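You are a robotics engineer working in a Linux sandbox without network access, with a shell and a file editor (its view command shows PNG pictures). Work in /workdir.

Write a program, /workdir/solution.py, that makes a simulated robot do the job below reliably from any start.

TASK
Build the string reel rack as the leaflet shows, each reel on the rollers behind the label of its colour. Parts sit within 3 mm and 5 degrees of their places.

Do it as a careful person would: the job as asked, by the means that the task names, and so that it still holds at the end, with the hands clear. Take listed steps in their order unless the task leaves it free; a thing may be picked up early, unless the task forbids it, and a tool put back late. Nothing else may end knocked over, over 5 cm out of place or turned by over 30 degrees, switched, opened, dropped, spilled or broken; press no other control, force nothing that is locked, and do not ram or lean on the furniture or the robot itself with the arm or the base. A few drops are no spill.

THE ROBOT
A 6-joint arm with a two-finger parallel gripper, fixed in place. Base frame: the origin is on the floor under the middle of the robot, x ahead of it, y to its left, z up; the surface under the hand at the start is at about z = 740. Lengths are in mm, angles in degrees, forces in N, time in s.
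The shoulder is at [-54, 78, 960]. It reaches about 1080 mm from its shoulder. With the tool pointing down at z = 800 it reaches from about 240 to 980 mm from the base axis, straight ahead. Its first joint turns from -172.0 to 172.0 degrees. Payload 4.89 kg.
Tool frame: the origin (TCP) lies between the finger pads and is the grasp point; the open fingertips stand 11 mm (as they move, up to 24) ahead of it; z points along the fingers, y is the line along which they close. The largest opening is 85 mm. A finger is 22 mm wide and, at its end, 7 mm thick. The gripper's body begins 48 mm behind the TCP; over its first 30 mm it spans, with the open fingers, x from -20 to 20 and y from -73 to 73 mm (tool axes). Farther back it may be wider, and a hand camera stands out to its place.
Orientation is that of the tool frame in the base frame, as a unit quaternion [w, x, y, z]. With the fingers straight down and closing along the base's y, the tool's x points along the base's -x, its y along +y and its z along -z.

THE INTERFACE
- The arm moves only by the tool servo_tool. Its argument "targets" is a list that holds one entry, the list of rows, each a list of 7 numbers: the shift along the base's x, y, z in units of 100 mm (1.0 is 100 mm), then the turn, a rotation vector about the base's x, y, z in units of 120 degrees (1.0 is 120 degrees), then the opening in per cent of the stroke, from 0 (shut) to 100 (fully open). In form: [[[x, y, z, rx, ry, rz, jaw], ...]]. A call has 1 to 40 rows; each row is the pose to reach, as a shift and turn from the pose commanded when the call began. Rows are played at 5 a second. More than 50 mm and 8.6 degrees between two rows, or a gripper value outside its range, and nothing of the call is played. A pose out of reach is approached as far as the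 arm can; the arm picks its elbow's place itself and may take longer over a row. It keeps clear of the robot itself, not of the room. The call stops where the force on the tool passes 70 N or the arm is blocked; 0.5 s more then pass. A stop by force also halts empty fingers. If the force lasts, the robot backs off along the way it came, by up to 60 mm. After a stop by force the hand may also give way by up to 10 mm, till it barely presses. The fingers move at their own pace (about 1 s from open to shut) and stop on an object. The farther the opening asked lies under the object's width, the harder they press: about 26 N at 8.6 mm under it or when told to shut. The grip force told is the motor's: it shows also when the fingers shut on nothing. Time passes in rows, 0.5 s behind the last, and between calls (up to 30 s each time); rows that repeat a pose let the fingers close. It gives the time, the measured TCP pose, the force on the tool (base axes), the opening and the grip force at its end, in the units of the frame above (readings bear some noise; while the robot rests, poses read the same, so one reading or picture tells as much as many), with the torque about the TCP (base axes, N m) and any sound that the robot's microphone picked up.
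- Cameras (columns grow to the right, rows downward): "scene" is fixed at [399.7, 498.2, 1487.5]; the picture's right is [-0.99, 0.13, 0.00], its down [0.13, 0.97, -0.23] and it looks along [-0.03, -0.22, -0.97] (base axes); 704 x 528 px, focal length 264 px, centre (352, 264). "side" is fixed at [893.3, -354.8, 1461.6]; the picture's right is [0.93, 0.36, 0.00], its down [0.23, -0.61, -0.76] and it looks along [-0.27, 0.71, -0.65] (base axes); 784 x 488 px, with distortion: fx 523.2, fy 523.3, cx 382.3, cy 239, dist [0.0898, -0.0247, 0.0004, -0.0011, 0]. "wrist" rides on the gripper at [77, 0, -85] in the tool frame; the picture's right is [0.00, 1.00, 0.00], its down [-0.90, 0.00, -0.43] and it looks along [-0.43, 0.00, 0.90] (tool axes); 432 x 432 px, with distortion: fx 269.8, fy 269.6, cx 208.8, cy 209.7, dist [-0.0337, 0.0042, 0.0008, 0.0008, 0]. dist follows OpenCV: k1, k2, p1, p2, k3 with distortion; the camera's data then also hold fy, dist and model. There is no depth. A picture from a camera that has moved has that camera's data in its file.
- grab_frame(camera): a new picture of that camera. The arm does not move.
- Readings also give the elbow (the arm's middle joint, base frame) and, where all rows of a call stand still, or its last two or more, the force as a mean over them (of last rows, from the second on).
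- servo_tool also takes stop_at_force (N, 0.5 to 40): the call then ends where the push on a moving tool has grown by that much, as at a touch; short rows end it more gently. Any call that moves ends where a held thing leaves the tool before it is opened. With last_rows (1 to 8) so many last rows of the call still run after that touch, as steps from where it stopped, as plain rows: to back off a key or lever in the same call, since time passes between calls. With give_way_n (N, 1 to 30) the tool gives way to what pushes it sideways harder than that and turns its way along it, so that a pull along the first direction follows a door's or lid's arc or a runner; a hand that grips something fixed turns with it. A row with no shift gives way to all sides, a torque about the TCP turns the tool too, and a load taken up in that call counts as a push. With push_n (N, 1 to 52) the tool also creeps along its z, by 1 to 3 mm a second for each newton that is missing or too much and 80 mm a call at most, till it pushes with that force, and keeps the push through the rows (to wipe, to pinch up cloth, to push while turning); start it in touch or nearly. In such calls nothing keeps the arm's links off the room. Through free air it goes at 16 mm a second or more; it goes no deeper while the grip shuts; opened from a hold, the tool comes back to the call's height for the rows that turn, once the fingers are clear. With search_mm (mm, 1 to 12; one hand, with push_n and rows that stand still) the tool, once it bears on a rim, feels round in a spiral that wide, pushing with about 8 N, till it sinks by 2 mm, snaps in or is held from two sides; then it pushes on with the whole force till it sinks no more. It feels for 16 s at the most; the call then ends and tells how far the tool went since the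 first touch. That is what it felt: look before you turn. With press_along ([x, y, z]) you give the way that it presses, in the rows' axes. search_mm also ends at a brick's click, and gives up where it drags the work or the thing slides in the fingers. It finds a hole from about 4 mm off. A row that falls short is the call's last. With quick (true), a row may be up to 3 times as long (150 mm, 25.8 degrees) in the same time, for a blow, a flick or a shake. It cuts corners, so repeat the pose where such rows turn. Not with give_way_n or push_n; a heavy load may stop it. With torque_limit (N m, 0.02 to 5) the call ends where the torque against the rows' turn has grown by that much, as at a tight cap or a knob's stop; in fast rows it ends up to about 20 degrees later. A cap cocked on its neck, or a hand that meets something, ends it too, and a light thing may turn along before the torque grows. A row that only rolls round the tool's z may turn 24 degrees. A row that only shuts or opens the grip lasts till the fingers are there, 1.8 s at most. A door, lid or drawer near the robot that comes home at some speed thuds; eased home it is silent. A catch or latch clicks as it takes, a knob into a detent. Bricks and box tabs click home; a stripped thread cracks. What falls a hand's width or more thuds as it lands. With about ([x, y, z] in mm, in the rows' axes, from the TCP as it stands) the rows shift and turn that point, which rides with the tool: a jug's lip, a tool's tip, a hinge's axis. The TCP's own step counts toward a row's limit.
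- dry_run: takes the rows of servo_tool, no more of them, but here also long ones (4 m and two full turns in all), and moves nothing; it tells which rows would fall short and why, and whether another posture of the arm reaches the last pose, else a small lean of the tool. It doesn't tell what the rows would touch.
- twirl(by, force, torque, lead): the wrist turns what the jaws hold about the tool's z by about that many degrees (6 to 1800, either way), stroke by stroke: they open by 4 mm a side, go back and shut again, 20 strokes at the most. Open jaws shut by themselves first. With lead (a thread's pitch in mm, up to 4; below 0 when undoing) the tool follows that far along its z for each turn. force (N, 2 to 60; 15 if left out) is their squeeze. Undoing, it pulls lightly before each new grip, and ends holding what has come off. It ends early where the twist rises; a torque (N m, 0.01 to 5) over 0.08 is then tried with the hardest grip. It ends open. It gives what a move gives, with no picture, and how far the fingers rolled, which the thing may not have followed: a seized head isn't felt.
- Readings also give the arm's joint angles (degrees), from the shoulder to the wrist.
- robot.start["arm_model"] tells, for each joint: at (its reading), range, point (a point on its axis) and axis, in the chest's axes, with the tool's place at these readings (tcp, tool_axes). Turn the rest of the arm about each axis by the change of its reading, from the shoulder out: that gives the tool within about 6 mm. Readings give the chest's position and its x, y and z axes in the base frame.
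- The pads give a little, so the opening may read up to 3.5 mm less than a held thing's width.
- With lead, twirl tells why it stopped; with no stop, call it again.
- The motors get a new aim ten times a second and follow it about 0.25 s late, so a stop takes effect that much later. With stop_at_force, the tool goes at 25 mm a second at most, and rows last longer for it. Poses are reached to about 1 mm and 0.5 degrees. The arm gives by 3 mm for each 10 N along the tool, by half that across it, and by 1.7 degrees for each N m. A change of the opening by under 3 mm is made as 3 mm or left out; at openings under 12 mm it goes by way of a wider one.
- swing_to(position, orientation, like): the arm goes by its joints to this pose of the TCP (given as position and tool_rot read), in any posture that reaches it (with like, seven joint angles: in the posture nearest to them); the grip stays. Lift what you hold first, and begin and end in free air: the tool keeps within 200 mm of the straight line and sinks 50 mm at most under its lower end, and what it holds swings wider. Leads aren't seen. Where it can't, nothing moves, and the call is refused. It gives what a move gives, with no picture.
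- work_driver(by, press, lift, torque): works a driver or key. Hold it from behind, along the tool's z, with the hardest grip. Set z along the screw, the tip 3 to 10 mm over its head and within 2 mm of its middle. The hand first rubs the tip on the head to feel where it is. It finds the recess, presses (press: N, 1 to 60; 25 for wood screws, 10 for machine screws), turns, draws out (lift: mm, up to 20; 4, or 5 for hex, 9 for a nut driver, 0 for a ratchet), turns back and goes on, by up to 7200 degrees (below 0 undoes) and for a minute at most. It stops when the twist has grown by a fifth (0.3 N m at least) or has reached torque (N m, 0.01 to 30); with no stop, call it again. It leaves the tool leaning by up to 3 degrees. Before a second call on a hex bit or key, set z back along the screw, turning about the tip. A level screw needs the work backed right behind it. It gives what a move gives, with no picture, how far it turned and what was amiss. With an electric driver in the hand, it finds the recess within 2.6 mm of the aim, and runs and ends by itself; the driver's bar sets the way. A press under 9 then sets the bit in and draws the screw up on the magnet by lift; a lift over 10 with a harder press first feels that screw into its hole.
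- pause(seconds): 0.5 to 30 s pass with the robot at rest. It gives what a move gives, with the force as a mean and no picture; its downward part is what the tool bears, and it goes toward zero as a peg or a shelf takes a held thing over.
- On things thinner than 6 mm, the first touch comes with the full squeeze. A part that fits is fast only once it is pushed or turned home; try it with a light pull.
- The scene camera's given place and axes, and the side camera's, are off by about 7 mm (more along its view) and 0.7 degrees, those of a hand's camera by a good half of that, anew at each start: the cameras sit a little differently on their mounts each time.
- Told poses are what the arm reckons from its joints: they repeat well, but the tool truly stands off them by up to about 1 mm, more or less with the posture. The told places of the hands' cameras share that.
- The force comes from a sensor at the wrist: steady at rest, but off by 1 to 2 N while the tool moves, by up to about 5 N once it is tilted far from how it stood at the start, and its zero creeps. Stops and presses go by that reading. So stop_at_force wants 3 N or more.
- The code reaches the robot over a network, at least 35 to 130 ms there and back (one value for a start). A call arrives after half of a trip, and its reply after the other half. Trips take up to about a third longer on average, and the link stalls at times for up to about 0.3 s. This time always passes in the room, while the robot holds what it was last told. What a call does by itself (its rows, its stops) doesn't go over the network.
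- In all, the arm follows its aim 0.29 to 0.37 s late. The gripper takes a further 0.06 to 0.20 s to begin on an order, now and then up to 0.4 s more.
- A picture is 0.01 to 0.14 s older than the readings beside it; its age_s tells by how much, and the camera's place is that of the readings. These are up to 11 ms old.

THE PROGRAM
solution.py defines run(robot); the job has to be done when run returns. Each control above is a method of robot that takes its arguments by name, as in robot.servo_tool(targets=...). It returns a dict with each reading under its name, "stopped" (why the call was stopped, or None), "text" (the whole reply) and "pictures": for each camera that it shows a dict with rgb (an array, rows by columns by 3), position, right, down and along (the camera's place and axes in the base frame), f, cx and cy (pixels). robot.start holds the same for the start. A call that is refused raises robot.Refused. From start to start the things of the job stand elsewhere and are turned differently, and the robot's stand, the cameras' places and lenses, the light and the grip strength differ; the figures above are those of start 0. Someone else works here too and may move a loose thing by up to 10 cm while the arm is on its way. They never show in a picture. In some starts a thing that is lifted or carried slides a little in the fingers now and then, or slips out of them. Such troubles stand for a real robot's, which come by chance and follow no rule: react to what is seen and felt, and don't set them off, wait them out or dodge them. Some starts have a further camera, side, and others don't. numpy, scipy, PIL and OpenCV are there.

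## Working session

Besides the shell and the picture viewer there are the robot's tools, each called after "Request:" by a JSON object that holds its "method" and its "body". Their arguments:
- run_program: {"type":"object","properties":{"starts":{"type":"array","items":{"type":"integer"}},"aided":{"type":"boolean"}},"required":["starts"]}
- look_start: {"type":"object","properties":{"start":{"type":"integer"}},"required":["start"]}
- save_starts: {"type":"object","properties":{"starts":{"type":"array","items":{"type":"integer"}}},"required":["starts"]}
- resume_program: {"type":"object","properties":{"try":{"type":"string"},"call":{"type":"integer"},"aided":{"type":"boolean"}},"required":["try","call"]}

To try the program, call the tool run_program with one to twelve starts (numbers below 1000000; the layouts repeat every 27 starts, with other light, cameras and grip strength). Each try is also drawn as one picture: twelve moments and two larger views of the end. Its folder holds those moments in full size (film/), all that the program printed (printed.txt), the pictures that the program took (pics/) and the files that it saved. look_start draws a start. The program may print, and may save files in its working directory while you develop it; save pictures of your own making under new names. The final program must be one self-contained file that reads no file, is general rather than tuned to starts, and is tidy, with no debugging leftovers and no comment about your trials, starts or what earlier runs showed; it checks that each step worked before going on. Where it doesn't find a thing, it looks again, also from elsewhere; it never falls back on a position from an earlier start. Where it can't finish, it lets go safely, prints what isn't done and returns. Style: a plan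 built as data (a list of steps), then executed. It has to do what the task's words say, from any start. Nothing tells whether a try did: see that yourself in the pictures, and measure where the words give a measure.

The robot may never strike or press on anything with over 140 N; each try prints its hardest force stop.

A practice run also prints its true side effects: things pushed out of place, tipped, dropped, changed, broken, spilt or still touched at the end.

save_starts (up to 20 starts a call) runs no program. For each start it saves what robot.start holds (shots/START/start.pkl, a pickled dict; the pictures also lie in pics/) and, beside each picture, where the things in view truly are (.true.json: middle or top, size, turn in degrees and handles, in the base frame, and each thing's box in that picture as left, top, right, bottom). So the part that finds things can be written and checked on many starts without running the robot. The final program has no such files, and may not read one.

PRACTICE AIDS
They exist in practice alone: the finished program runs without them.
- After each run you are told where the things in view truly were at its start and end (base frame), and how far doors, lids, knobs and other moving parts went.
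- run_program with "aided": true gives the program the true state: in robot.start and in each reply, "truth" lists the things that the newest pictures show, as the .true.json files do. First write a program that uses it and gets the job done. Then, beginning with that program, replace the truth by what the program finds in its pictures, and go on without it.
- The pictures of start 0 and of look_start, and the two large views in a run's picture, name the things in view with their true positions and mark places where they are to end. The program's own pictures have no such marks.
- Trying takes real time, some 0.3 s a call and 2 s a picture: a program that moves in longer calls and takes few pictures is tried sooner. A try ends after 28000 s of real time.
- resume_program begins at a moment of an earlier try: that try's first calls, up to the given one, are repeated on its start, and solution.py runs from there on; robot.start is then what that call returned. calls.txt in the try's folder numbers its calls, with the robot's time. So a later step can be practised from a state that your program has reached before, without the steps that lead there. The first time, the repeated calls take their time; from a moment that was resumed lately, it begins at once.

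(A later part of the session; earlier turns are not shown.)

```bash
cd /workdir; cat src/30_vision.py src/40_finding.py
```

```text
# ---------------------------------------------------------------- seeing

FIXED = 1e-4
LEVEL = (10, 10, FIXED, FIXED, FIXED, 5)
LOOSE = (5, 5, 4, 8, 8, 5)


COLOURS = {     # hue and saturation, from and to, in a picture whose table is grey
    "brown": (-5, 24.5, 0.16, 0.72), "orange": (16, 28, 0.42, 0.9), "yellow": (32.5, 55, 0.44, 1.1),
    "teal": (175, 206, 0.22, 1.1), "purple": (245, 305, 0.14, 1.1), "white": (-30, 35, 0.045, 0.17),
    "grey": (-90, 360, -1, 0.07)}


class Camera:
    """What is learnt about the wrist camera: how it sits off its told place, and how it tints the table."""

    def __init__(self):
        self.error, self.tint = np.eye(4), np.ones(3)


def told_pose(picture):
    axes = np.column_stack([picture["right"], picture["down"], picture["along"]])
    return pose_of(picture["position"], Rotation.from_matrix(axes).as_matrix())


def sample(image, pixels, interpolation=cv2.INTER_LINEAR):
    """The image at a two-dimensional array of pixel positions."""
    columns, rows = (np.ascontiguousarray(pixels[..., i], np.float32) for i in (0, 1))
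    return cv2.remap(image, columns, rows, interpolation)


def band(values, low, high, softness):
    return np.clip(np.minimum(values - low, high - values) / softness + 0.5, 0, 1)


class View:
    """A wrist picture without distortion, and which of its pixels the hand leaves free."""

    def __init__(self, picture, tool, opening, camera):
        self.told, self.tool, self.camera = told_pose(picture), tool, camera
        self.focal = np.array([picture["f"], picture.get("fy", picture["f"])])
        self.middle = np.array([picture["cx"], picture["cy"]])
        self.lens = lens = np.array([[self.focal[0], 0, self.middle[0]], [0, self.focal[1], self.middle[1]], [0, 0, 1]])
        rgb = np.asarray(picture["rgb"], np.float32)
        maps = cv2.initUndistortRectifyMap(lens, np.asarray(picture.get("dist", np.zeros(5)), float), None, lens,
                                           rgb.shape[1::-1], cv2.CV_32FC1)
        self.rgb = cv2.remap(rgb, *maps, cv2.INTER_CUBIC, borderMode=cv2.BORDER_REPLICATE).clip(0, 255)
        self.free = np.pad(self.beside(hand_shape(round(opening)), tool, 4)[5:-5, 5:-5], 5)
        self.colour = functools.lru_cache(maxsize=None)(self._colour)

    @property
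    def pose(self):
        return self.told @ self.camera.error

    def project(self, points):
        local = carry(inv(self.pose), points)
        return local[..., :2] / np.maximum(local[..., 2:], 1) * self.focal + self.middle

    def at(self, image, points):
        return sample(image, self.project(points)[None])[0]

    def beside(self, shape, pose, margin):
        """Marks the pixels that lie more than the margin outside a shape's silhouette."""
        covered = np.zeros(self.rgb.shape[:2], np.uint8)
        for solid in shape.solids:
            points = carry(pose, solid.skin(20))
            points = points[carry(inv(self.pose), points)[:, 2] > 20]
            if len(points):
                cv2.fillConvexPoly(covered, cv2.convexHull(self.project(points).round().astype(np.int32)), 1)
        return 1 - cv2.dilate(covered, np.ones((2 * margin + 1,) * 2, np.uint8))

    def filtered(self, image, operation, size):
        """Opens or closes the image with a square that measures this size on the table."""
        side = int(size * self.focal[0] / max(self.pose[2, 3] - TABLE - 20, 100)) | 1
        return cv2.morphologyEx(image, operation, np.ones((side, side), np.uint8))

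    def _colour(self, name):
        """How well each pixel goes with a colour, from 0 to 1."""
        rgb = cv2.GaussianBlur(self.rgb / self.camera.tint.astype(np.float32), (0, 0), 0.8)
        hue, saturation, value = cv2.split(cv2.cvtColor(rgb, cv2.COLOR_RGB2HSV))
        if name in COLOURS:
            first, last, pale, deep = COLOURS[name]
            fits = band((hue + 45) % 360 - 45, first, last, 3) * band(saturation, pale, deep, 0.01 + max(pale, 0) / 6)
            if name == "white":
                return self.filtered(cv2.medianBlur(fits * (value > 0.65 * np.percentile(value, 90)), 5), cv2.MORPH_CLOSE, 60)
            return fits
        if name == "black":
            shade = value / (self.filtered(value, cv2.MORPH_CLOSE, 130) + 1)
            return band(shade * (1 + saturation), -1, 0.66, 0.15)
        grey = band(saturation, -1, 0.29, 0.1)
        gleam = band(value / (self.filtered(value, cv2.MORPH_OPEN, 14) + 1), 1.25, 100, 0.2)
        return np.maximum(grey - self.filtered(grey, cv2.MORPH_OPEN, 22), grey * self.filtered(gleam, cv2.MORPH_DILATE, 6))

    def shows(self, points, others=()):
        """Which of the points are in the picture and hidden by neither the hand nor the other things."""
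        if not len(points):
            return np.zeros(0, bool)
        shown = sample(self.free, self.project(points)[None], cv2.INTER_NEAREST)[0] > 0
        eye = spot(self.pose)
        rays = unit(points - eye)
        for thing in others:
            near = shown & (norm(np.cross(rays, thing.centre - eye), axis=1) < thing.kind.shape.radius + 3)
            if near.any():
                local = inv(thing.pose)
                shown[near] = ~thing.kind.shape.hides(carry(local, points[near]), carry(local, eye), 1.5)
        return shown


@dataclass
class Matches:
    """Model points, and the picture's edges that were found across them."""
    points: np.ndarray
    normals: np.ndarray
    pixels: np.ndarray
    found: np.ndarray
    sorts: np.ndarray

    def misses(self, view, pose):
        return ((self.pixels - view.project(carry(pose, self.points))) * self.normals).sum(axis=1)

    def hits(self, view, pose):
        """Which edges lie within a pixel or half a millimetre of the model's."""
        scale = view.focal[0] / norm(carry(pose, self.points) - spot(view.pose), axis=1)
        return self.found & (abs(self.misses(view, pose)) < np.maximum(1, scale / 2))


def match_edges(view, thing, others, reach):
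    """Looks for the thing's edges up to reach pixels from where they should be."""
    points, tangents, outward, sorts = thing.kind.shape.contour(carry(inv(thing.pose), spot(view.pose)))
    shown = view.shows(carry(thing.pose, points), others)
    points, tangents, outward, sorts = points[shown], tangents[shown], outward[shown], sorts[shown]
    if not len(points):
        return Matches(points, np.zeros((0, 2)), np.zeros((0, 2)), np.zeros(0, bool), sorts)
    pixels, ahead, outside = (view.project(carry(thing.pose, p)) for p in (points, points + tangents, points + outward))
    along = unit(ahead - pixels)
    normals = along[:, ::-1] * (1, -1)
    normals *= np.where(((outside - pixels) * normals).sum(axis=1) < 0, -1, 1)[:, None]
    offsets = np.arange(-reach - 1, reach + 1.01, 0.5)
    across = pixels[:, None] + offsets[:, None] * normals[:, None]
    profile = np.mean([sample(view.rgb, across + k * along[:, None], cv2.INTER_CUBIC) for k in (-1.2, 0, 1.2)], axis=0)
    change, offsets = profile[:, 2:] - profile[:, :-2], offsets[2:-2]
    brighter_outside = np.where(sorts == RECESS, -1, (sorts == OUTLINE) * (thing.kind.colour == "black"))
    slope = norm(change, axis=2) * (change.sum(axis=2) * brighter_outside[:, None] >= 0)
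    before, here, after = slope[:, :-2], slope[:, 1:-1], slope[:, 2:]
    contrast = here / (norm(profile[:, 2:-2], axis=2) + 60)
    merit = contrast * (here >= before) * (here >= after) * np.exp(-0.5 * (offsets / reach) ** 2)
    best = np.arange(len(points)), merit.argmax(axis=1)
    bend = np.minimum(before[best] - 2 * here[best] + after[best], -1e-6)
    offset = offsets[best[1]] + np.clip(0.25 * (before[best] - after[best]) / bend, -0.5, 0.5)
    return Matches(points, normals, pixels + offset[:, None] * normals, merit[best] > 0.035, sorts)


def pixel_gradients(view, points, normals):
    """How many pixels along its normal each point's image goes per mm along the base's axes."""
    local = carry(inv(view.pose), points)
    flat = normals * view.focal / local[:, 2:]
    return np.column_stack([flat, -(flat * local[:, :2]).sum(axis=1) / local[:, 2]]) @ view.pose[:3, :3].T


def twist_gradients(points, gradients, frame):
    """The same per mm and per degree of a twist in the given frame."""
    gradients = gradients @ frame[:3, :3]
    return np.hstack([gradients, np.radians(np.cross(carry(inv(frame), points), gradients))])


@dataclass
class Fit:
    pose: np.ndarray
    samples: int
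    support: float      # the share of the thing's edges that the pictures bear out
    merit: float        # the same with more weight on the few edges that run across a part seen from its end

    def __lt__(self, other):
        return self.merit < other.merit

    def doubted(self, doubt):
        return replace(self, merit=self.merit - doubt)


def fit_edges(thing, views, others, frame, leeway, reaches=(6, 4, 2.5, 1.5), calibrate=False):
    """Finds the pose near the thing's at which its edges lie on the pictures'.

    leeway tells how far it may be off along and about the frame's axes. Blur makes outlines swell,
    which is solved for too, and with calibrate so is the camera's mount.
    """
    camera = views[0].camera
    first_error = camera.error
    stiffness = 1 / np.array([*leeway, *np.repeat((5, 0.7) if calibrate else (FIXED, FIXED), 3), 1]) ** 2
    state, pose = np.zeros(13), thing.pose

    def match(reach):
        return [(view, match_edges(view, Thing(thing.kind, pose), others, reach)) for view in views]

    for reach in reaches:
        matched = match(reach)
        for softness in (reach / 2, reach / 3, reach / 4):
            curvature, pull = np.diag(stiffness), -stiffness * state
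            for view, matches in matched:
                points, swells = carry(pose, matches.points), matches.sorts == OUTLINE
                misses = matches.misses(view, pose) - state[12] * swells
                gradients = pixel_gradients(view, points, matches.normals)
                rows = np.column_stack([twist_gradients(points, gradients, frame @ shift(*state[:3])),
                                        -twist_gradients(points, gradients, view.pose), swells])
                weights = matches.found / (1 + (misses / softness) ** 2) ** 2
                curvature += rows.T @ (rows * weights[:, None])
                pull += rows.T @ (weights * misses)
            state += np.linalg.solve(curvature, pull)
            pose = frame @ twist(state[:6]) @ inv(frame) @ thing.pose
            if calibrate:
                camera.error = first_error @ twist(state[6:12])
    matched = match(2.5)
    hits = np.concatenate([matches.hits(view, pose) for view, matches in matched])
    sure = np.concatenate([matches.sorts != CREASE for _, matches in matched])
    crosswise = np.concatenate([abs(matches.normals[:, 1]) > 0.7 for _, matches in matched])
    support = hits[sure].sum() / max(sure.sum(), 10)
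    return Fit(pose, sure.sum(), support, 0.65 * support + 0.35 * hits[crosswise].sum() / (crosswise.sum() + 5))


# ---------------------------------------------------------------- finding

CREDIBLE = 0.47
FROM_AFAR = (20, 14, 9, 6, 4, 2)    # pixels within which the edges of a big thing are looked for, round by round
AREA = np.array([(-200.0, -500.0), (1100.0, 1100.0)])
TABLE_GRID = np.array([(x, y, TABLE) for x in np.arange(*AREA[:, 0], 10) for y in np.arange(*AREA[:, 1], 10)])


def table_tint(views):
    """The commonest greyish tint at the table's level."""
    points = TABLE_GRID[abs(norm(TABLE_GRID[:, :2], axis=1) - 650) < 250]
    pixels = np.vstack([view.at(view.rgb, points)[view.shows(points)] for view in views]) + 1
    tints = pixels / pixels.mean(axis=1, keepdims=True)
    tints = tints[norm(tints - 1, axis=1) < 0.2]
    crowds = [tints[norm(tints - tint, axis=1) < 0.035] for tint in tints[::20]]
    return max(crowds, key=len).mean(axis=0) if crowds else np.ones(3)


def colour_votes(kind, view, known):
    """For each pixel, how it speaks for or against showing such a thing, and whether it has a say."""
    say = view.free.copy()
    for thing in known:
        if thing.kind is not BASE or kind.colour in ("brown", "orange"):
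            say &= view.beside(thing.kind.shape, thing.pose, 1)
    doubt = 0.4 if kind is ROLLER else 0.6
    return np.dstack([(view.colour(kind.colour) - doubt) / (1 - doubt) * say, say]).astype(np.float32)


def colour_volume(kind, views, known, cell, levels):
    """The mean vote of the views for each cell of the room over the table, by level, y and x."""
    size = tuple(np.ceil((AREA[1] - AREA[0]) / cell).astype(int))
    votes = [colour_votes(kind, view, known) for view in views]
    layers = []
    for level in range(levels):
        plane = np.array([[cell, 0, AREA[0, 0]], [0, cell, AREA[0, 1]], [0, 0, TABLE + level * cell], [0, 0, 1]])
        total = sum(cv2.warpPerspective(vote, view.lens @ inv(view.pose)[:3] @ plane, size,
                                        flags=cv2.WARP_INVERSE_MAP | cv2.INTER_LINEAR) for view, vote in zip(views, votes))
        layers.append(total[..., 0] / (total[..., 1] + 1))
    return np.array(layers)


def best_places(shape, rests, volume, cell, count):
    """The rests, shifted to where the volume has the colour within the shape and none around it."""
    probes, row = np.vstack([shape.core, shape.halo]), volume.shape[2]
    weights = np.where(shape.distance(probes) < 0, 1 / len(shape.core), -0.5 / len(shape.halo)).astype(np.float32)
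    around = np.ones((int(shape.radius / cell / 3) | 1,) * 2, np.uint8)
    hopeful, trials = [np.flatnonzero(cv2.dilate(layer, around) > 0.4) for layer in volume], []
    for rest in rests:
        steps = np.round((carry(rest, probes) - TABLE * Z) / cell).astype(int)
        steps[:, 2] = steps[:, 2].clip(0, len(volume) - 1)
        cells = hopeful[round(steps[weights > 0, 2].mean())]
        scores = volume.take(cells[:, None] + steps @ (1, row, volume[0].size), mode="clip") @ weights
        places = np.column_stack([cells % row, cells // row]) * cell + AREA[0]
        while len(scores) and scores.max() > 0.3:
            place = places[scores.argmax()]
            trials.append((scores.max(), shift(*place) @ rest))
            scores[norm(places - place, axis=1) < 6 * cell] = 0
    scores, trials = np.array([score for score, _ in trials]), np.array([pose for _, pose in trials])
    for _ in range(count):
        if not len(trials):
            break
        best = trials[scores.argmax()]
        yield best
        relative = inv(best) @ trials
        cores = np.einsum("nij,kj->nki", relative[:, :3, :3], shape.core) + relative[:, None, :3, 3]
        apart = shape.distance(cores.reshape(-1, 3)).reshape(len(trials), -1).max(axis=1)
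        scores, trials = (scores - 0.15 * (apart < shape.radius))[apart > 3 * cell], trials[apart > 3 * cell]


def likely_poses(kind, views, known, tumbles, floors, count):
    """For each of the tumbles, so many poses at which the colours suggest a thing of this kind."""
    shape = kind.shape
    cell = shape.solids[0].half.min() / 2 if kind.width else 8.0
    rests = [turn(tumble) @ pose_of(-shape.centre) for tumble in tumbles]
    heights = [carry(rest, shape.skin)[:, 2] for rest in rests]
    volume = colour_volume(kind, views, known, cell, int((np.ptp(heights, axis=1).max() + max(floors)) / cell) + 4)
    yaws = np.arange(0, 360, 90 * cell / shape.radius)
    for rest, height in zip(rests, heights):
        turned = [shift(z=TABLE + floor - height.min()) @ turn(yaw * Z) @ rest for floor in floors for yaw in yaws]
        for pose in best_places(shape, turned, volume, cell, count):
            yield pose
            if kind is BASE:
                yield about(carry(pose, shape.centre), turn(180 * Z)) @ pose


def colour_share(thing, views, others):
    """How much of the thing has its colour. The best view weighs most, since others may be dazzled."""
    fits = [view.at(view.colour(thing.kind.colour), thing.core)[view.shows(thing.core, others)] for view in views]
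    overall = sum(map(np.sum, fits)) / (sum(map(len, fits)) + 5)
    return max(overall, *((overall + 2 * fit.sum() / (len(fit) + 10)) / 3 for fit in fits))


@dataclass(order=True)
class Reading:
    """A thing that the views may show, and how well they bear it out, from 0 to 1."""
    merit: float = 0.0
    thing: Thing = field(default=None, compare=False)


def sharpened(kind, pose, views, others, leeway, reaches, trust=1.0, calibrate=False):
    thing = Thing(kind, pose)
    views = [view for view in views if view.shows(thing.core).any()]
    if len(views) < 2:
        return Reading(0.0, thing)
    fit = fit_edges(thing, views, others, pose_of(thing.centre), leeway, reaches, calibrate)
    thing.pose = fit.pose
    if any(other.distance(thing.core).min() < -3 for other in others if other.kind is not BASE):
        return Reading(0.0, thing)
    trust *= np.interp(thing.skin[:, 2].min() - TABLE, (-12, -2), (0.4, 1))
    return Reading(trust * fit.support * fit.samples / (fit.samples + 20) * np.sqrt(colour_share(thing, views, others)), thing)


def best_reading(kind, pose, views, others):
    """The thing near a rough pose: standing level on one of its floors, or else lying anyhow."""
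    if not kind.width:
        return sharpened(kind, pose, views, others, LEVEL, FROM_AFAR)
    thing, level = sharpened(kind, pose, views, others, (5, 5, 3, FIXED, FIXED, 5), (5, 3.5, 2)).thing, Reading()
    drop = min((thing.skin[:, 2].min() - TABLE - floor for floor in kind.floors), key=abs)
    if pose[2, 2] > 0.99 and abs(drop) < 10:
        flat = shift(z=-drop) @ about(thing.centre, aligning(pose[:3, 2], Z)) @ thing.pose
        level = sharpened(kind, flat, views, others, LEVEL, (3, 2, 1.5))
    if level.merit > 0.8:
        return level
    poses = [thing.pose] + [thing.pose @ about(point, turn(180 * X)) for point in kind.waists]
    trusts = [0.8 if pose[2, 2] < -0.5 else 0.87 for pose in poses]
    return max(level, *(sharpened(kind, pose, views, others, LOOSE, (4, 3, 2, 1.5), trust) for pose, trust in zip(poses, trusts)))


def find(kind, views, known, guesses=()):
    """The best reading of one more thing of this kind, besides the known ones."""
    searches = [([0 * X], kind.floors, 6)]
    if kind.width:
        searches += [(kind.tumbles, (0, 8, BASE_HEIGHT), 3)] * bool(kind.tumbles) + [([0 * X], range(0, 80, 6), 4)]
    best = Reading()
    for poses in itertools.chain([guesses], (likely_poses(kind, views, known, *search) for search in searches)):
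        for pose in poses:
            best = max(best, best_reading(kind, pose, views, known))
            if best.merit > 0.75:
                return best
        if best.merit > CREDIBLE and not kind.tumbles and poses is not guesses:
            break
    nudges = [pose_of((6 if kind.width else 40) * way) for way in (X, -X, Y, -Y)] if best.thing else []
    return max([best] + [best_reading(kind, best.thing.pose @ nudge, views, known) for nudge in nudges])


def read_labels(base, views):
    """The colours of the labels, bay by bay."""
    def share(colour, bay):
        points = carry(base.pose, [(bay + x, LABEL_Y + y, 0) for x in range(-20, 21, 4) for y in (-4, 0, 4)])
        return np.concatenate([view.at(view.colour(colour), points)[view.shows(points)] for view in views]).mean()

    colours = max(itertools.permutations(REELS), key=lambda order: sum(map(share, order, BAYS)))
    trace("labels", colours, list(map(share, colours, BAYS)))
    if not np.median(list(map(share, colours, BAYS))) > 0.3:
        raise Setback("the labels cannot be read")
    return colours


class Outline:
    """The convex outline of points as seen from above."""

    def __init__(self, *points):
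        sides = ConvexHull(np.vstack(points)[:, :2]).equations
        self.outward, self.offsets = sides * (1, 1, 0), sides[:, 2]

    def excess(self, points):
        """How far the points reach beyond each of its sides."""
        return (points @ self.outward.T).max(axis=0) + self.offsets


class Room:
    """Where the table is bare, how far its top is known to reach, and what is known to be free of walls."""

    def __init__(self, views, things):
        seen = np.array([view.shows(TABLE_GRID, things) for view in views])
        grey = np.array([view.at(view.colour("grey"), TABLE_GRID) for view in views])
        bare = (grey * seen).sum(axis=0) > 0.6 * np.maximum(seen.sum(axis=0), 2)
        self.clutter = KDTree(TABLE_GRID[~bare, :2])
        margins = self.margins(TABLE_GRID)
        self.bare_spots = TABLE_GRID[(margins > 40) & (TABLE_GRID[:, :2] % 30 == 0).all(axis=1)]
        self.top = np.vstack([TABLE_GRID[margins > 15], *(thing.skin for thing in things)])
        self.free = Outline(self.top, 150 * np.array([X, Y, -X, -Y]))

    def table(self):
        return Outline(self.top)

    def from_edge(self, points):
        """How far the points keep from the table's edge."""
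        return -self.table.excess(points).max()

    def margins(self, points):
        """How far the table is bare around each of the points."""
        return self.clutter.query(points[:, :2])[0]
```

```bash
cd /workdir; cat src/50_arm.py src/60_grips.py src/70_scout.py
```

```text
# ---------------------------------------------------------------- moving

DOWN = turn(180 * Y)
CAMERA_IN_TOOL = np.array([77.0, 0.0, -85.0])
CAMERA_LEAN = 17.5
FOREARM_RADIUS = 65


def tool_pose(position, yaw, pitch=0.0):
    """The tool points down, its camera looks toward the yaw; pitch swings the fingers that way."""
    return pose_of(position) @ turn(yaw * Z) @ turn(-pitch * Y) @ DOWN


class Arm:
    def __init__(self, robot):
        self.robot = robot
        self._read(robot.start)
        self.aim, self.jaw = self.pose, FULL_OPENING
        model = robot.start["arm_model"]
        first, shoulder, _, elbow, wrist, _, flange = np.array(model["point"])
        sideways, outward, tcp = np.array(model["axis"][1]), -np.array(model["axis"][5]), np.array(model["tcp"])
        self.root = first + robot.start["chest position"]
        self.span = norm(np.cross(elbow - shoulder, sideways)) + norm(np.cross(wrist - elbow, sideways))
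        self.side_offset, self.wrist_offset = (flange - first) @ sideways, (flange - wrist) @ outward
        self.tool_length = (wrist - tcp) @ np.cross(outward, sideways)

    def _read(self, reply):
        w, x, y, z = reply["tool_rot"]
        self.pose = pose_of(reply["position"], Rotation.from_quat([x, y, z, w]).as_matrix())
        self.opening, self.force = reply["grip_width"], np.array(reply["wrist_force"])

    def _wrist(self, pose):
        """The first joint's angle, the way to the side of the arm, and from the wrist to the hand's hub."""
        hub = spot(pose) - self.tool_length * pose[:3, 2]
        first = bearing(hub - self.root) - np.degrees(np.arcsin(min(1, self.side_offset / norm((hub - self.root)[:2]))))
        sideways = turn(first * Z)[:3, 1]
        return first, hub, sideways, unit(np.cross(pose[:3, 2], sideways))

    def posture(self, pose):
        """The reach that is to spare at a pose, and the angles of the first and the last joint."""
        first, hub, sideways, outward = self._wrist(pose)
        stretch = norm(hub - self.wrist_offset * outward - self.side_offset * sideways - self.root)
        return self.span - stretch, first, bearing((-outward @ pose[:3, 0], outward @ pose[:3, 1]))

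    def forearm(self, pose):
        """Points along the middle of the wrist and the forearm."""
        _, hub, sideways, outward = self._wrist(pose)
        bend = hub - self.wrist_offset * outward
        wrist = bend - self.side_offset * sideways
        back = self.root - wrist
        elbow = wrist + back / 2 + unit(np.cross(sideways, back)) * np.sqrt(max(self.span ** 2 - back @ back, 0)) / 2
        return np.vstack([hub, np.linspace(bend, wrist, 3), np.linspace(wrist, elbow, 6)])

    def cramp(self, pose):
        """How much too near a pose is: low down the hand would meet the robot's body, high up the upper arm."""
        hub = self._wrist(pose)[1]
        return max(np.interp(hub[2] - self.tool_length, (780, 1040), (340, 440)) - norm(hub[:2]), 0)

    def reaches(self, pose):
        spare, _, last = self.posture(pose)
        return spare > 10 and abs(last) < 160 and not self.cramp(pose)

    def within_reach(self, pose):
        """The pose, shifted toward or away from the robot as far as it takes to be within reach."""
        inward = unit((self.root - self._wrist(pose)[1]) * (1, 1, 0))
        for _ in range(20):
            lacking = max(8 - self.posture(pose)[0], 0) - self.cramp(pose)
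            if abs(lacking) < 0.1:
                break
            pose = pose_of(lacking * inward) @ pose
        return pose

    def _coordinates(self, pose):
        """Position, yaw and lean; the yaw is counted so that the last joint never passes its stop."""
        upright = aligning(pose[:3, 2], -Z) @ pose
        _, first, last = self.posture(pose)
        yaw = first - last + wrap(bearing(-upright[:3, 0]) - first + last)
        return np.array([*spot(pose), yaw, *turn_vector(turn(-yaw * Z) @ pose @ DOWN)])

    def line(self, start, goal, step=45.0):
        """Rows from one pose to the next."""
        a, b = self._coordinates(start), self._coordinates(goal)
        count = int(np.ceil(max(norm((b - a)[:3]) / step, norm((b - a)[3:]) / 8, 1)))
        return [pose_of(c[:3]) @ turn(c[3] * Z) @ turn(c[4:]) @ DOWN for c in np.linspace(a, b, count + 1)[1:]]

    def play(self, poses, jaw=None, **options):
        """Plays the poses as rows. Tells whether they ended at a touch that was asked for."""
        gripped = self.opening if jaw is None and self.jaw == 0 else 0
        self.jaw = self.jaw if jaw is None else jaw
        for first in range(0, len(poses), 40):
            steps = [np.round([*(spot(pose) - spot(self.aim)) / 100, *turn_vector(pose @ inv(self.aim)) / 120], 3)
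                     for pose in poses[first:first + 40]]
            rows = [step.tolist() + [float(100 * self.jaw / FULL_OPENING)] for step in steps]
            try:
                reply = self.robot.servo_tool(targets=[rows], **options)
            except self.robot.Refused as refusal:
                raise Setback(f"a move was refused: {refusal}") from refusal
            self._read(reply)
            self.aim = pose_of(spot(self.aim) + 100 * steps[-1][:3], (turn(120 * steps[-1][3:]) @ self.aim)[:3, :3])
            stop = reply["stopped"] or ("a pose was out of reach" if "out of reach" in reply["text"] else "")
            if "row's line" in stop:
                way = unit(steps[-1][:3])
                self.aim = pose_of(way * (way @ (spot(self.pose) - spot(self.aim)))) @ self.aim
            elif stop or norm(spot(self.pose) - spot(self.aim)) > 12:
                self.aim = self.pose
            if self.opening < gripped - 7:
                raise Setback("the part slipped out of the fingers")
            if "as much as was asked" in stop:
                return True
            if stop:
                raise (Bump if "force" in stop or "blocked" in stop else Setback)(stop.split(";")[0])
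        return False

    def move(self, *goals, step=45.0, rest=0, **options):
        poses = [self.aim]
        for goal in goals:
            poses += self.line(poses[-1], goal, step)
        return self.play(poses[1:] + poses[-1:] * rest, **options)

    def ascent(self, pose, level):
        """Poses from this one up to a level, as straight as the reach allows."""
        rise = max(level - pose[2, 3], 0)
        return [self.within_reach(shift(z=z) @ pose) for z in np.linspace(0, rise, 1 + int(np.ceil(rise / 40)))]

    def set_jaw(self, opening):
        self.play([self.aim] * 2, jaw=opening)

    def settle(self, goal, points, tolerance=0.35):
        """Brings points of the tool frame finely over their places at the goal.

        The motors leave out very small steps, so the last row changes every coordinate distinctly.
        """
        wanted, errors = goal, []
        for attempt in range(8):
            side = (-1) ** attempt
            aside = pose_of(spot(wanted) + (2.6 * side, 2.6 * side, 6), (turn(np.full(3, 1.25 * side)) @ wanted)[:3, :3])
            self.play(self.line(self.aim, aside, 15) + [aside, wanted, wanted])
            miss = (carry(self.pose, points) - carry(goal, points))[:, :2]
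            trace("settle", np.round(miss, 2).tolist())
            if norm(miss, axis=1).max() < tolerance + 0.03 * attempt:
                break
            errors.append([*(spot(self.pose) - spot(wanted)), *turn_vector(self.pose @ inv(wanted))])
            bias = np.sum(errors, axis=0) / (len(errors) + 2)
            wanted = pose_of(spot(goal) - bias[:3], (turn(-bias[3:]) @ goal)[:3, :3])




# ---------------------------------------------------------------- choosing grips

@dataclass
class Grip:
    tool: np.ndarray            # the tool's pose on the part
    width: float
    dislike: float
    then_up: np.ndarray         # the part's side that is up when it is set down
    direct: bool = False        # it may go straight into the rack, without being set down and gripped anew
    in_hand: np.ndarray = None  # the part's pose in the tool frame, once the pads have squared it
    opening: int = 0            # of the fingers on their way to the part


# How a part that has fallen over is brought a quarter turn nearer to standing: its kind, the side that is
# up, the side that is to be up, the side that the hand is on, the way and width across, the fingertips' place.
# The last ones only carry it to where there is room for that.
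TURNINGS = [(DIVIDER, Y, X, Y + X, Z, 60, (-8, 2, 0)),
            (DIVIDER, Y, -X, Y - X, Z, 60, (8, 2, 0)),
            (DIVIDER, X, Z, X + Z, Y, 16, (6, 0, 2)),
            (DIVIDER, -Z, X, X - Z, Y, 16, (6, 0, -2)),
            (DIVIDER, -Z, -X, -X - Z, Y, 16, (-6, 0, -2)),
            *((UPRIGHT, X, Z, X + Z, Y, 20, (0, 0, z)) for z in (105, 130)),
            (UPRIGHT, -Z, X, X - Z, Y, 20, (0, 0, 80)),
            *((BAR, Y, Y + side * 1.3 * Z, Y, Z, 14, (x, 4, 0)) for side in (-1, 1) for x in (0, -70, 70)),
            *((DIVIDER, Y, Y, Y, Z, 60, (x, -3, 0)) for x in (0, -18, 18)),
            *((DIVIDER, X, X, X, Y, 16, (x, 0, 0)) for x in (25, 40)),
            *((DIVIDER, up, up, up, Y, 16, x * X + z * up) for up in (Z, -Z) for x in (0, -24, 24) for z in (5, 18)),
            *((UPRIGHT, X, X, X, Y, 20, (-7, 0, z)) for z in (85, 55, 115, 20, 150)),
            *((ROLLER, Z, Z, Z, Y, 12, (x, 0, -7)) for x in (-45, 45, -74, 74)),
            *((BAR, Z, Z, Z, Y, 24, (x, 0, -4)) for x in (0, -70, 70, -100, 100))]


def usual_grips(kind):
    """Grips on a part that stands as it will in the rack."""
    def grip(dislike, point, yaw, pitch, depth):
        return Grip(tool_pose(point, yaw, pitch) @ shift(z=depth - fingertip(kind.width)), kind.width, dislike, Z, True)

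    leans, ends = (0, -10, 10, -20, 20), ((0, -1), (180, 1))
    if kind is DIVIDER:
        for yaw, pitch, x, z in itertools.product((0, 180), leans + (-30, 30, -40), (0, -8, 8, -16, 16), (12, 21)):
            yield grip(abs(pitch) / 8 + abs(x) / 6 + z / 4, (x, 0, z), yaw, pitch, 11)
    elif kind is ROLLER:
        for (yaw, side), pitch, x in itertools.product(ends, leans[:3], (3, 18)):
            yield grip(abs(pitch) / 3 + x / 8, (side * x, 0, 0), yaw, pitch, 7.5 - abs(pitch) / 5)
    elif kind is BAR:
        for (yaw, side), pitch, x, depth in itertools.product(ends, leans, (32, 45), (8, 5, 2)):
            yield grip(abs(pitch) / 5 + x / 8 + 8 - depth, (side * x, 0, 0), yaw, pitch, depth)
    elif kind is UPRIGHT:
        for yaw, pitch in itertools.product(range(0, 360, 15), leans):
            yield grip(abs(pitch) / 3, (0, 0, 142), yaw, pitch, 16)
    else:
        for yaw, pitch, round_rim in itertools.product((0, 180), leans + (-30, 30), (0, -15, 15, -30, 30)):
            yield grip(abs(pitch) / 10 + abs(round_rim) / 8, turn(round_rim * Y)[:3, 2] * 44, yaw, pitch, 13)


def turning_grips(kind, up, then_up, back, across, width, tip):
    dislike, step = (45, 18) if (up == then_up).all() else (20, 8)
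    dislike += norm(tip - kind.shape.centre) / 10
    for side, swing in itertools.product((-1, 1), step * np.arange(-2, 3)):
        ahead = carry(turn(swing * across), -unit(back))
        axes = np.column_stack([np.cross(side * across, ahead), side * across, ahead])
        yield Grip(pose_of(tip, axes) @ shift(z=-fingertip(width)), width, dislike + abs(swing) / 6, unit(then_up))


def grips_on(part):
    """The grips that suit the way the part lies. Where it leans, the hand leans with it or the pads square it."""
    kind = part.kind
    sorts = [(Z, usual_grips(kind))] + [(up, turning_grips(kind, up, *rest)) for of, up, *rest in TURNINGS if of is kind]
    for up, grips in sorts:
        like = max(kind.likenesses(3), key=lambda like: round((part.pose @ like)[2, :3] @ up, 5))
        tilt = angle_between((part.pose @ like)[2, :3], up)
        for grip in grips if tilt < 60 else ():
            tool, grip.in_hand, grip.then_up = part.pose @ like @ grip.tool, inv(like @ grip.tool), carry(like, grip.then_up)
            pads = carry(tool, (fingertip(grip.width) - 6) * Z)
            roll = turn_vector(aligning(tool[:3, 1], tool[:3, 1] * (1, 1, 0)))
            skews = np.linspace(roll, 0 * roll, 1 + round(norm(roll) / 14))
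            if tilt > 7 and grip.direct:
                grip.direct, grip.dislike = False, grip.dislike + 15
            for skew, (gap, narrowness) in itertools.product(skews, ((14, 0), (7, 3), (4, 6), (24, 6))):
                dislike = grip.dislike + narrowness + norm(roll) / 4 + norm(skew) ** 2 * (grip.width + 20) / 2000
                yield replace(grip, tool=inv(part.pose) @ about(pads, turn(skew)) @ tool, opening=grip.width + gap, dislike=dislike)


def clearance(points, things, enough=60.0):
    """The least distance from the points to the things, as far as it is under what is enough."""
    for thing in things:
        near = points[norm(points - thing.centre, axis=1) < thing.kind.shape.radius + enough]
        if len(near):
            enough = min(enough, thing.distance(near).min())
    return enough


def swept(points, poses):
    return np.vstack([carry(pose, points) for pose in poses])


def clears_floor(hand, tool, floor):
    """The fingertips may come close to the floor; the rest of the hand must stay well above it."""
    return (carry(tool, hand)[:, 2] - floor > np.clip(-hand[:, 2] / 4, 1, 20)).all()


def cheapest_first(choices, *further_costs):
    """The choices of (dislike, choice) pairs by rising total cost. Further costs are reckoned only at need."""
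    queue = [(dislike, 0, number, choice) for number, (dislike, choice) in enumerate(choices)]
    heapq.heapify(queue)
    while queue and queue[0][0] < np.inf:
        cost, reckoned, number, choice = heapq.heappop(queue)
        if reckoned == len(further_costs):
            trace("choice", cost)
            yield choice
        else:
            heapq.heappush(queue, (cost + further_costs[reckoned](choice), reckoned + 1, number, choice))


# ---------------------------------------------------------------- keeping track of things

SWEEP = ((-10, 780), (8, 760), (25, 640), (45, 560), (62, 640), (52, 760))     # bearing and distance
SWEEP_LEVEL = TABLE + 400
ROUND = ((-110, -5, 300), (-20, -20, 300), (70, 5, 300))                       # swing, pitch and distance
CLOSE = ((100, -10, 210), (10, -5, 210), (-80, -10, 210))
WIDE = ((60, 15, 400), (0, 10, 400), (-60, 15, 400))
FURTHER_PLACES = ((60, 800), (55, 500), (30, 500), (35, 800), (5, 850), (0, 550))
SEATED = 3.5


def on_table(direction, distance):
    return carry(turn(direction * Z), (distance, 0, TABLE))


class Scout:
    """Moves the hand about the things, looks at them, and knows where they are."""

    def __init__(self, robot):
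        self.robot, self.arm, self.camera = robot, Arm(robot), Camera()
        self.things, self.base, self.room = [], None, None
        self.held = self.grip = self.in_hand = None
        self.plan, self.built, self.tried_poses = [], {}, []

    def besides(self, *things):
        return [thing for thing in self.things if thing is not self.held and thing not in things]

    def loose_parts(self):
        return [thing for thing in self.besides(*self.built.values()) if thing.kind in PARTS]

    def bulk(self, opening=FULL_OPENING):
        """Points on the hand and on what it holds, in the tool frame."""
        if not self.held:
            return hand_shape(round(opening)).skin[::3]
        return np.vstack([hand_shape(self.grip.width).skin[::3], carry(self.in_hand, self.held.kind.shape.skin)])

    def space(self, points, poses, things):
        """The least distance of the things from the forearm and from these points of the tool frame."""
        forearm = np.vstack([self.arm.forearm(pose) for pose in poses])
        return min(clearance(swept(points, poses), things), clearance(forearm, things, 130) - FOREARM_RADIUS)

    def airy(self, bulk, poses):
        return swept(bulk, poses)[:, 2].min() > TABLE + 90 and self.space(bulk, poses, self.besides()) > 35

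    def overreach(self, points, pose):
        """How far the wrist, or these points of the tool frame, reach to where a wall may be, side by side."""
        free = self.room.free
        return np.maximum(free.excess(carry(pose, points)), free.excess(self.arm.forearm(pose)[:4]) + FOREARM_RADIUS)

    def off_walls(self, pose, bulk, allowed=10.0):
        for _ in range(8):
            excess = self.overreach(bulk, pose) - allowed
            if excess.max() < 1:
                break
            pose = pose_of(-excess.max() * self.room.free.outward[excess.argmax()]) @ pose
        return pose

    def go(self, goal, jaw=None):
        """Rises as far as it takes, crosses over the things and comes straight down to the goal."""
        arm, bulk = self.arm, self.bulk(max(self.arm.opening, jaw or 0))
        for level in max(arm.aim[2, 3], goal[2, 3]) + np.arange(0, 500, 25):
            up, down = arm.ascent(arm.aim, level), arm.ascent(goal, level)[::-1]
            across = [arm.within_reach(pose) for pose in arm.line(up[-1], down[0], 40)]
            if self.room:
                allowed = max(*self.overreach(bulk, up[-1]), *self.overreach(bulk, down[0]), 10)
                across = [self.off_walls(pose, bulk, allowed) for pose in across]
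            if self.airy(bulk, across):
                break
        arm.move(*up[1:], *across, *down[1:], jaw=jaw, rest=2)

    def look(self):
        picture = self.robot.grab_frame(camera="wrist")["pictures"]["wrist"]
        view = View(picture, self.arm.pose, self.arm.opening, self.camera)
        if self.held:
            self.held.pose = view.tool @ self.in_hand
        record(self, view, picture)
        return view

    def look_at(self, point, swing, pitch, distance):
        """A view of the point, from as near to the wanted place as things and walls allow."""
        yaw, bulk = bearing(point) + swing, self.bulk()
        eye = point - distance * tool_pose(point, yaw, pitch + CAMERA_LEAN)[:3, 2]
        goal = tool_pose(eye, yaw, pitch) @ pose_of(-CAMERA_IN_TOOL)
        for _ in range(15):
            goal = self.arm.within_reach(self.off_walls(goal, bulk))
            if self.airy(bulk, [goal]):
                break
            goal = shift(z=25) @ goal
        self.go(goal, None if self.held else FULL_OPENING)
        view = self.look()
        if self.held:
            view.free &= view.beside(self.held.kind.shape, self.held.pose, 12)
        return view

    def look_round(self, point, stands=ROUND):
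        return [self.look_at(np.array([*point[:2], TABLE + 25]), *stand) for stand in stands]

    def search(self, name, views, read, hints=()):
        """Reads a thing from the views, and adds views till the reading is credible.

        A weak reading gets a closer look, and gains credit with each other place that shows nothing better.
        """
        reading, credible, examined = read(views), CREDIBLE, []
        rounds = [(place, stands) for places in (hints, [on_table(*place) for place in FURTHER_PLACES])
                  for stands in (WIDE, ROUND) for place in places]
        while reading.merit < credible:
            trace("missing", name, reading.merit)
            if reading.merit > credible / 2 and all(norm(reading.thing.centre - point) > 60 for point in examined):
                examined.append(reading.thing.centre)
                views += self.look_round(reading.thing.centre, CLOSE)
            elif rounds:
                views += self.look_round(*rounds.pop(0))
                credible *= 0.965
            else:
                raise Failure(f"the {name} is not to be found")
            reading = max(reading, read(views[-6:]))
        trace("found", name, reading.merit, reading.thing.centre, turn_vector(reading.thing.pose))
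        return reading.thing

    def move_base(self, pose):
        self.base.pose = pose
        for step, part in self.built.items():
            part.pose = pose @ step.seat

    def read_base(self, views):
        poses = [self.base.pose] if self.base else []
        best = Reading()
        for pose in itertools.chain(poses, likely_poses(BASE, views, [], [0 * X], BASE.floors, 5)):
            best = max(best, best_reading(BASE, pose, views, [Thing(step.kind, pose @ step.seat) for step in self.built]))
            if best.merit > 0.7:
                break
        return best

    def calibrate(self, views):
        """Reads the base while correcting the camera's mount on it, from several first guesses of both."""
        if self.base:
            poses = [about(self.base.centre, turn(yaw * Z)) @ self.base.pose for yaw in (0, 180)]
        else:
            poses = likely_poses(BASE, views, [], [0 * X], BASE.floors, 4)
        best, best_error = Reading(), np.eye(4)
        for pose, error in itertools.product(poses, (self.camera.error, shift(z=-10), shift(z=10))):
            self.camera.error = error
            reading = sharpened(BASE, pose, views, self.besides(self.base), LEVEL, FROM_AFAR + (1.5, 1.5), calibrate=True)
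            if reading > best:
                best, best_error = reading, self.camera.error
        self.camera.error = best_error
        trace("calibrated", best.merit, spot(self.camera.error), turn_vector(self.camera.error))
        return best

    def survey(self):
        """Finds the whole kit and calibrates the camera. Gives the colours of the labels."""
        views, self.base, self.camera = [], None, Camera()
        for direction, distance in SWEEP:
            self.go(self.arm.within_reach(turn(direction * Z) @ tool_pose((distance, 0, SWEEP_LEVEL), 0, -8)), FULL_OPENING)
            views.append(self.look())
        self.camera.tint = table_tint(views)
        leaflet = find(LEAFLET, views, [])
        self.things = [leaflet.thing] if leaflet.merit > 0.2 else []
        self.room = Room(views, self.things)
        self.base = self.search(BASE.name, views, self.calibrate)
        self.things = [self.base]
        self.note_tall_things(views)
        views += self.look_round(self.base.centre, ROUND + CLOSE)
        reading = self.calibrate(views)
        if reading.merit < 0.6:
            raise Setback("the base is not seen clearly")
        self.base, self.things = reading.thing, [reading.thing]
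        self.note_tall_things(views)
        self.complete(views)
        self.room = Room(views, self.things)
        return read_labels(self.base, views)

    def note_tall_things(self, views):
        for kind in (LEAFLET, UPRIGHT, UPRIGHT, *REELS.values()):
            reading = find(kind, views, self.things)
            trace("tall", kind.name, reading.merit, reading.thing and reading.thing.centre)
            if reading.merit > CREDIBLE:
                self.things.append(reading.thing)
        self.room = Room(views, self.things)

    def complete(self, views, lost=()):
        """Searches for the parts that are missing, first where they were lost."""
        for kind, count in PARTS.items():
            guesses = [thing.pose for thing in lost if thing.kind is kind]
            hints = [spot(pose) for pose in guesses] + [thing.centre for thing in self.loose_parts() if thing.kind is kind][:1]
            guesses += [self.base.pose @ step.seat for step in self.plan if step.kind is kind and step not in self.built]
            for _ in range(count - sum(thing.kind is kind for thing in self.things)):
                read = functools.partial(find, kind, known=self.besides(), guesses=guesses)
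                self.things.append(self.search(kind.name, views, read, hints))

    def in_sight(self, thing, views):
        return sum(view.shows(thing.core, self.besides(thing, self.base)).mean() > 0.5 for view in views) > 1

    def is_seated(self, step, views):
        """Whether the views show the step's part down in its seat, rather than riding on a rim."""
        part, kind = self.built[step], step.kind
        others, frame = self.besides(part), pose_of(part.centre)
        slope = np.degrees(kind.engage / (2 * kind.shape.radius))
        riding = [Thing(kind, shift(z=kind.engage / 2) @ part.pose @ turn(angle * Y)) for angle in (-slope, 0, slope)]
        fit = max(fit_edges(part, views, others, frame, (1, 1, 1, 0.5, 0.5, 0.5), (3, 2, 1.5)),
                  *(fit_edges(rider, views, others, frame, LOOSE).doubted(0.05) for rider in riding))
        trace("seated?", step, fit.merit, fit.samples, Thing(kind, fit.pose).misfit(part.pose))
        return fit.merit > 0.45 and Thing(kind, fit.pose).misfit(part.pose) < SEATED

    def faulty_steps(self, views):
        """Finds the base anew, and gives the steps done whose parts are seen not to sit right.

        A part that sits right proves those under it, which it half hides.
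        """
        self.move_base(self.search(BASE.name, views, self.read_base).pose)
        faulty, proven = [], set()
        for step in filter(self.built.get, reversed(self.plan)):
            if step.kind in proven or not self.in_sight(self.built[step], views) or self.is_seated(step, views):
                proven.add(step.rests_on)
            else:
                faulty.append(step)
        return faulty

    def review(self, point, lost=()):
        """Looks round a point, and finds anew whatever is not where it was thought to be."""
        views, lost = self.look_round(point), list(lost)
        self.things = [thing for thing in self.things if thing not in lost]
        if norm((self.base.centre - point)[:2]) < 150:
            for step in self.faulty_steps(views):
                del self.built[step]
        for part in [part for part in self.loose_parts() if self.in_sight(part, views)]:
            reading = best_reading(part.kind, part.pose, views, self.besides(part))
            trace("reviewed", part.kind.name, reading.merit, reading.thing and reading.thing.centre - part.centre)
            if reading.merit > 0.6:
                part.pose = reading.thing.pose
            else:
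                self.things.remove(part)
                lost.append(part)
        self.complete(views, lost)
        for step, part in itertools.product(self.plan, self.loose_parts()):
            if part.kind is step.kind and part.misfit(self.base.pose @ step.seat) < SEATED:
                self.built[step] = part
```

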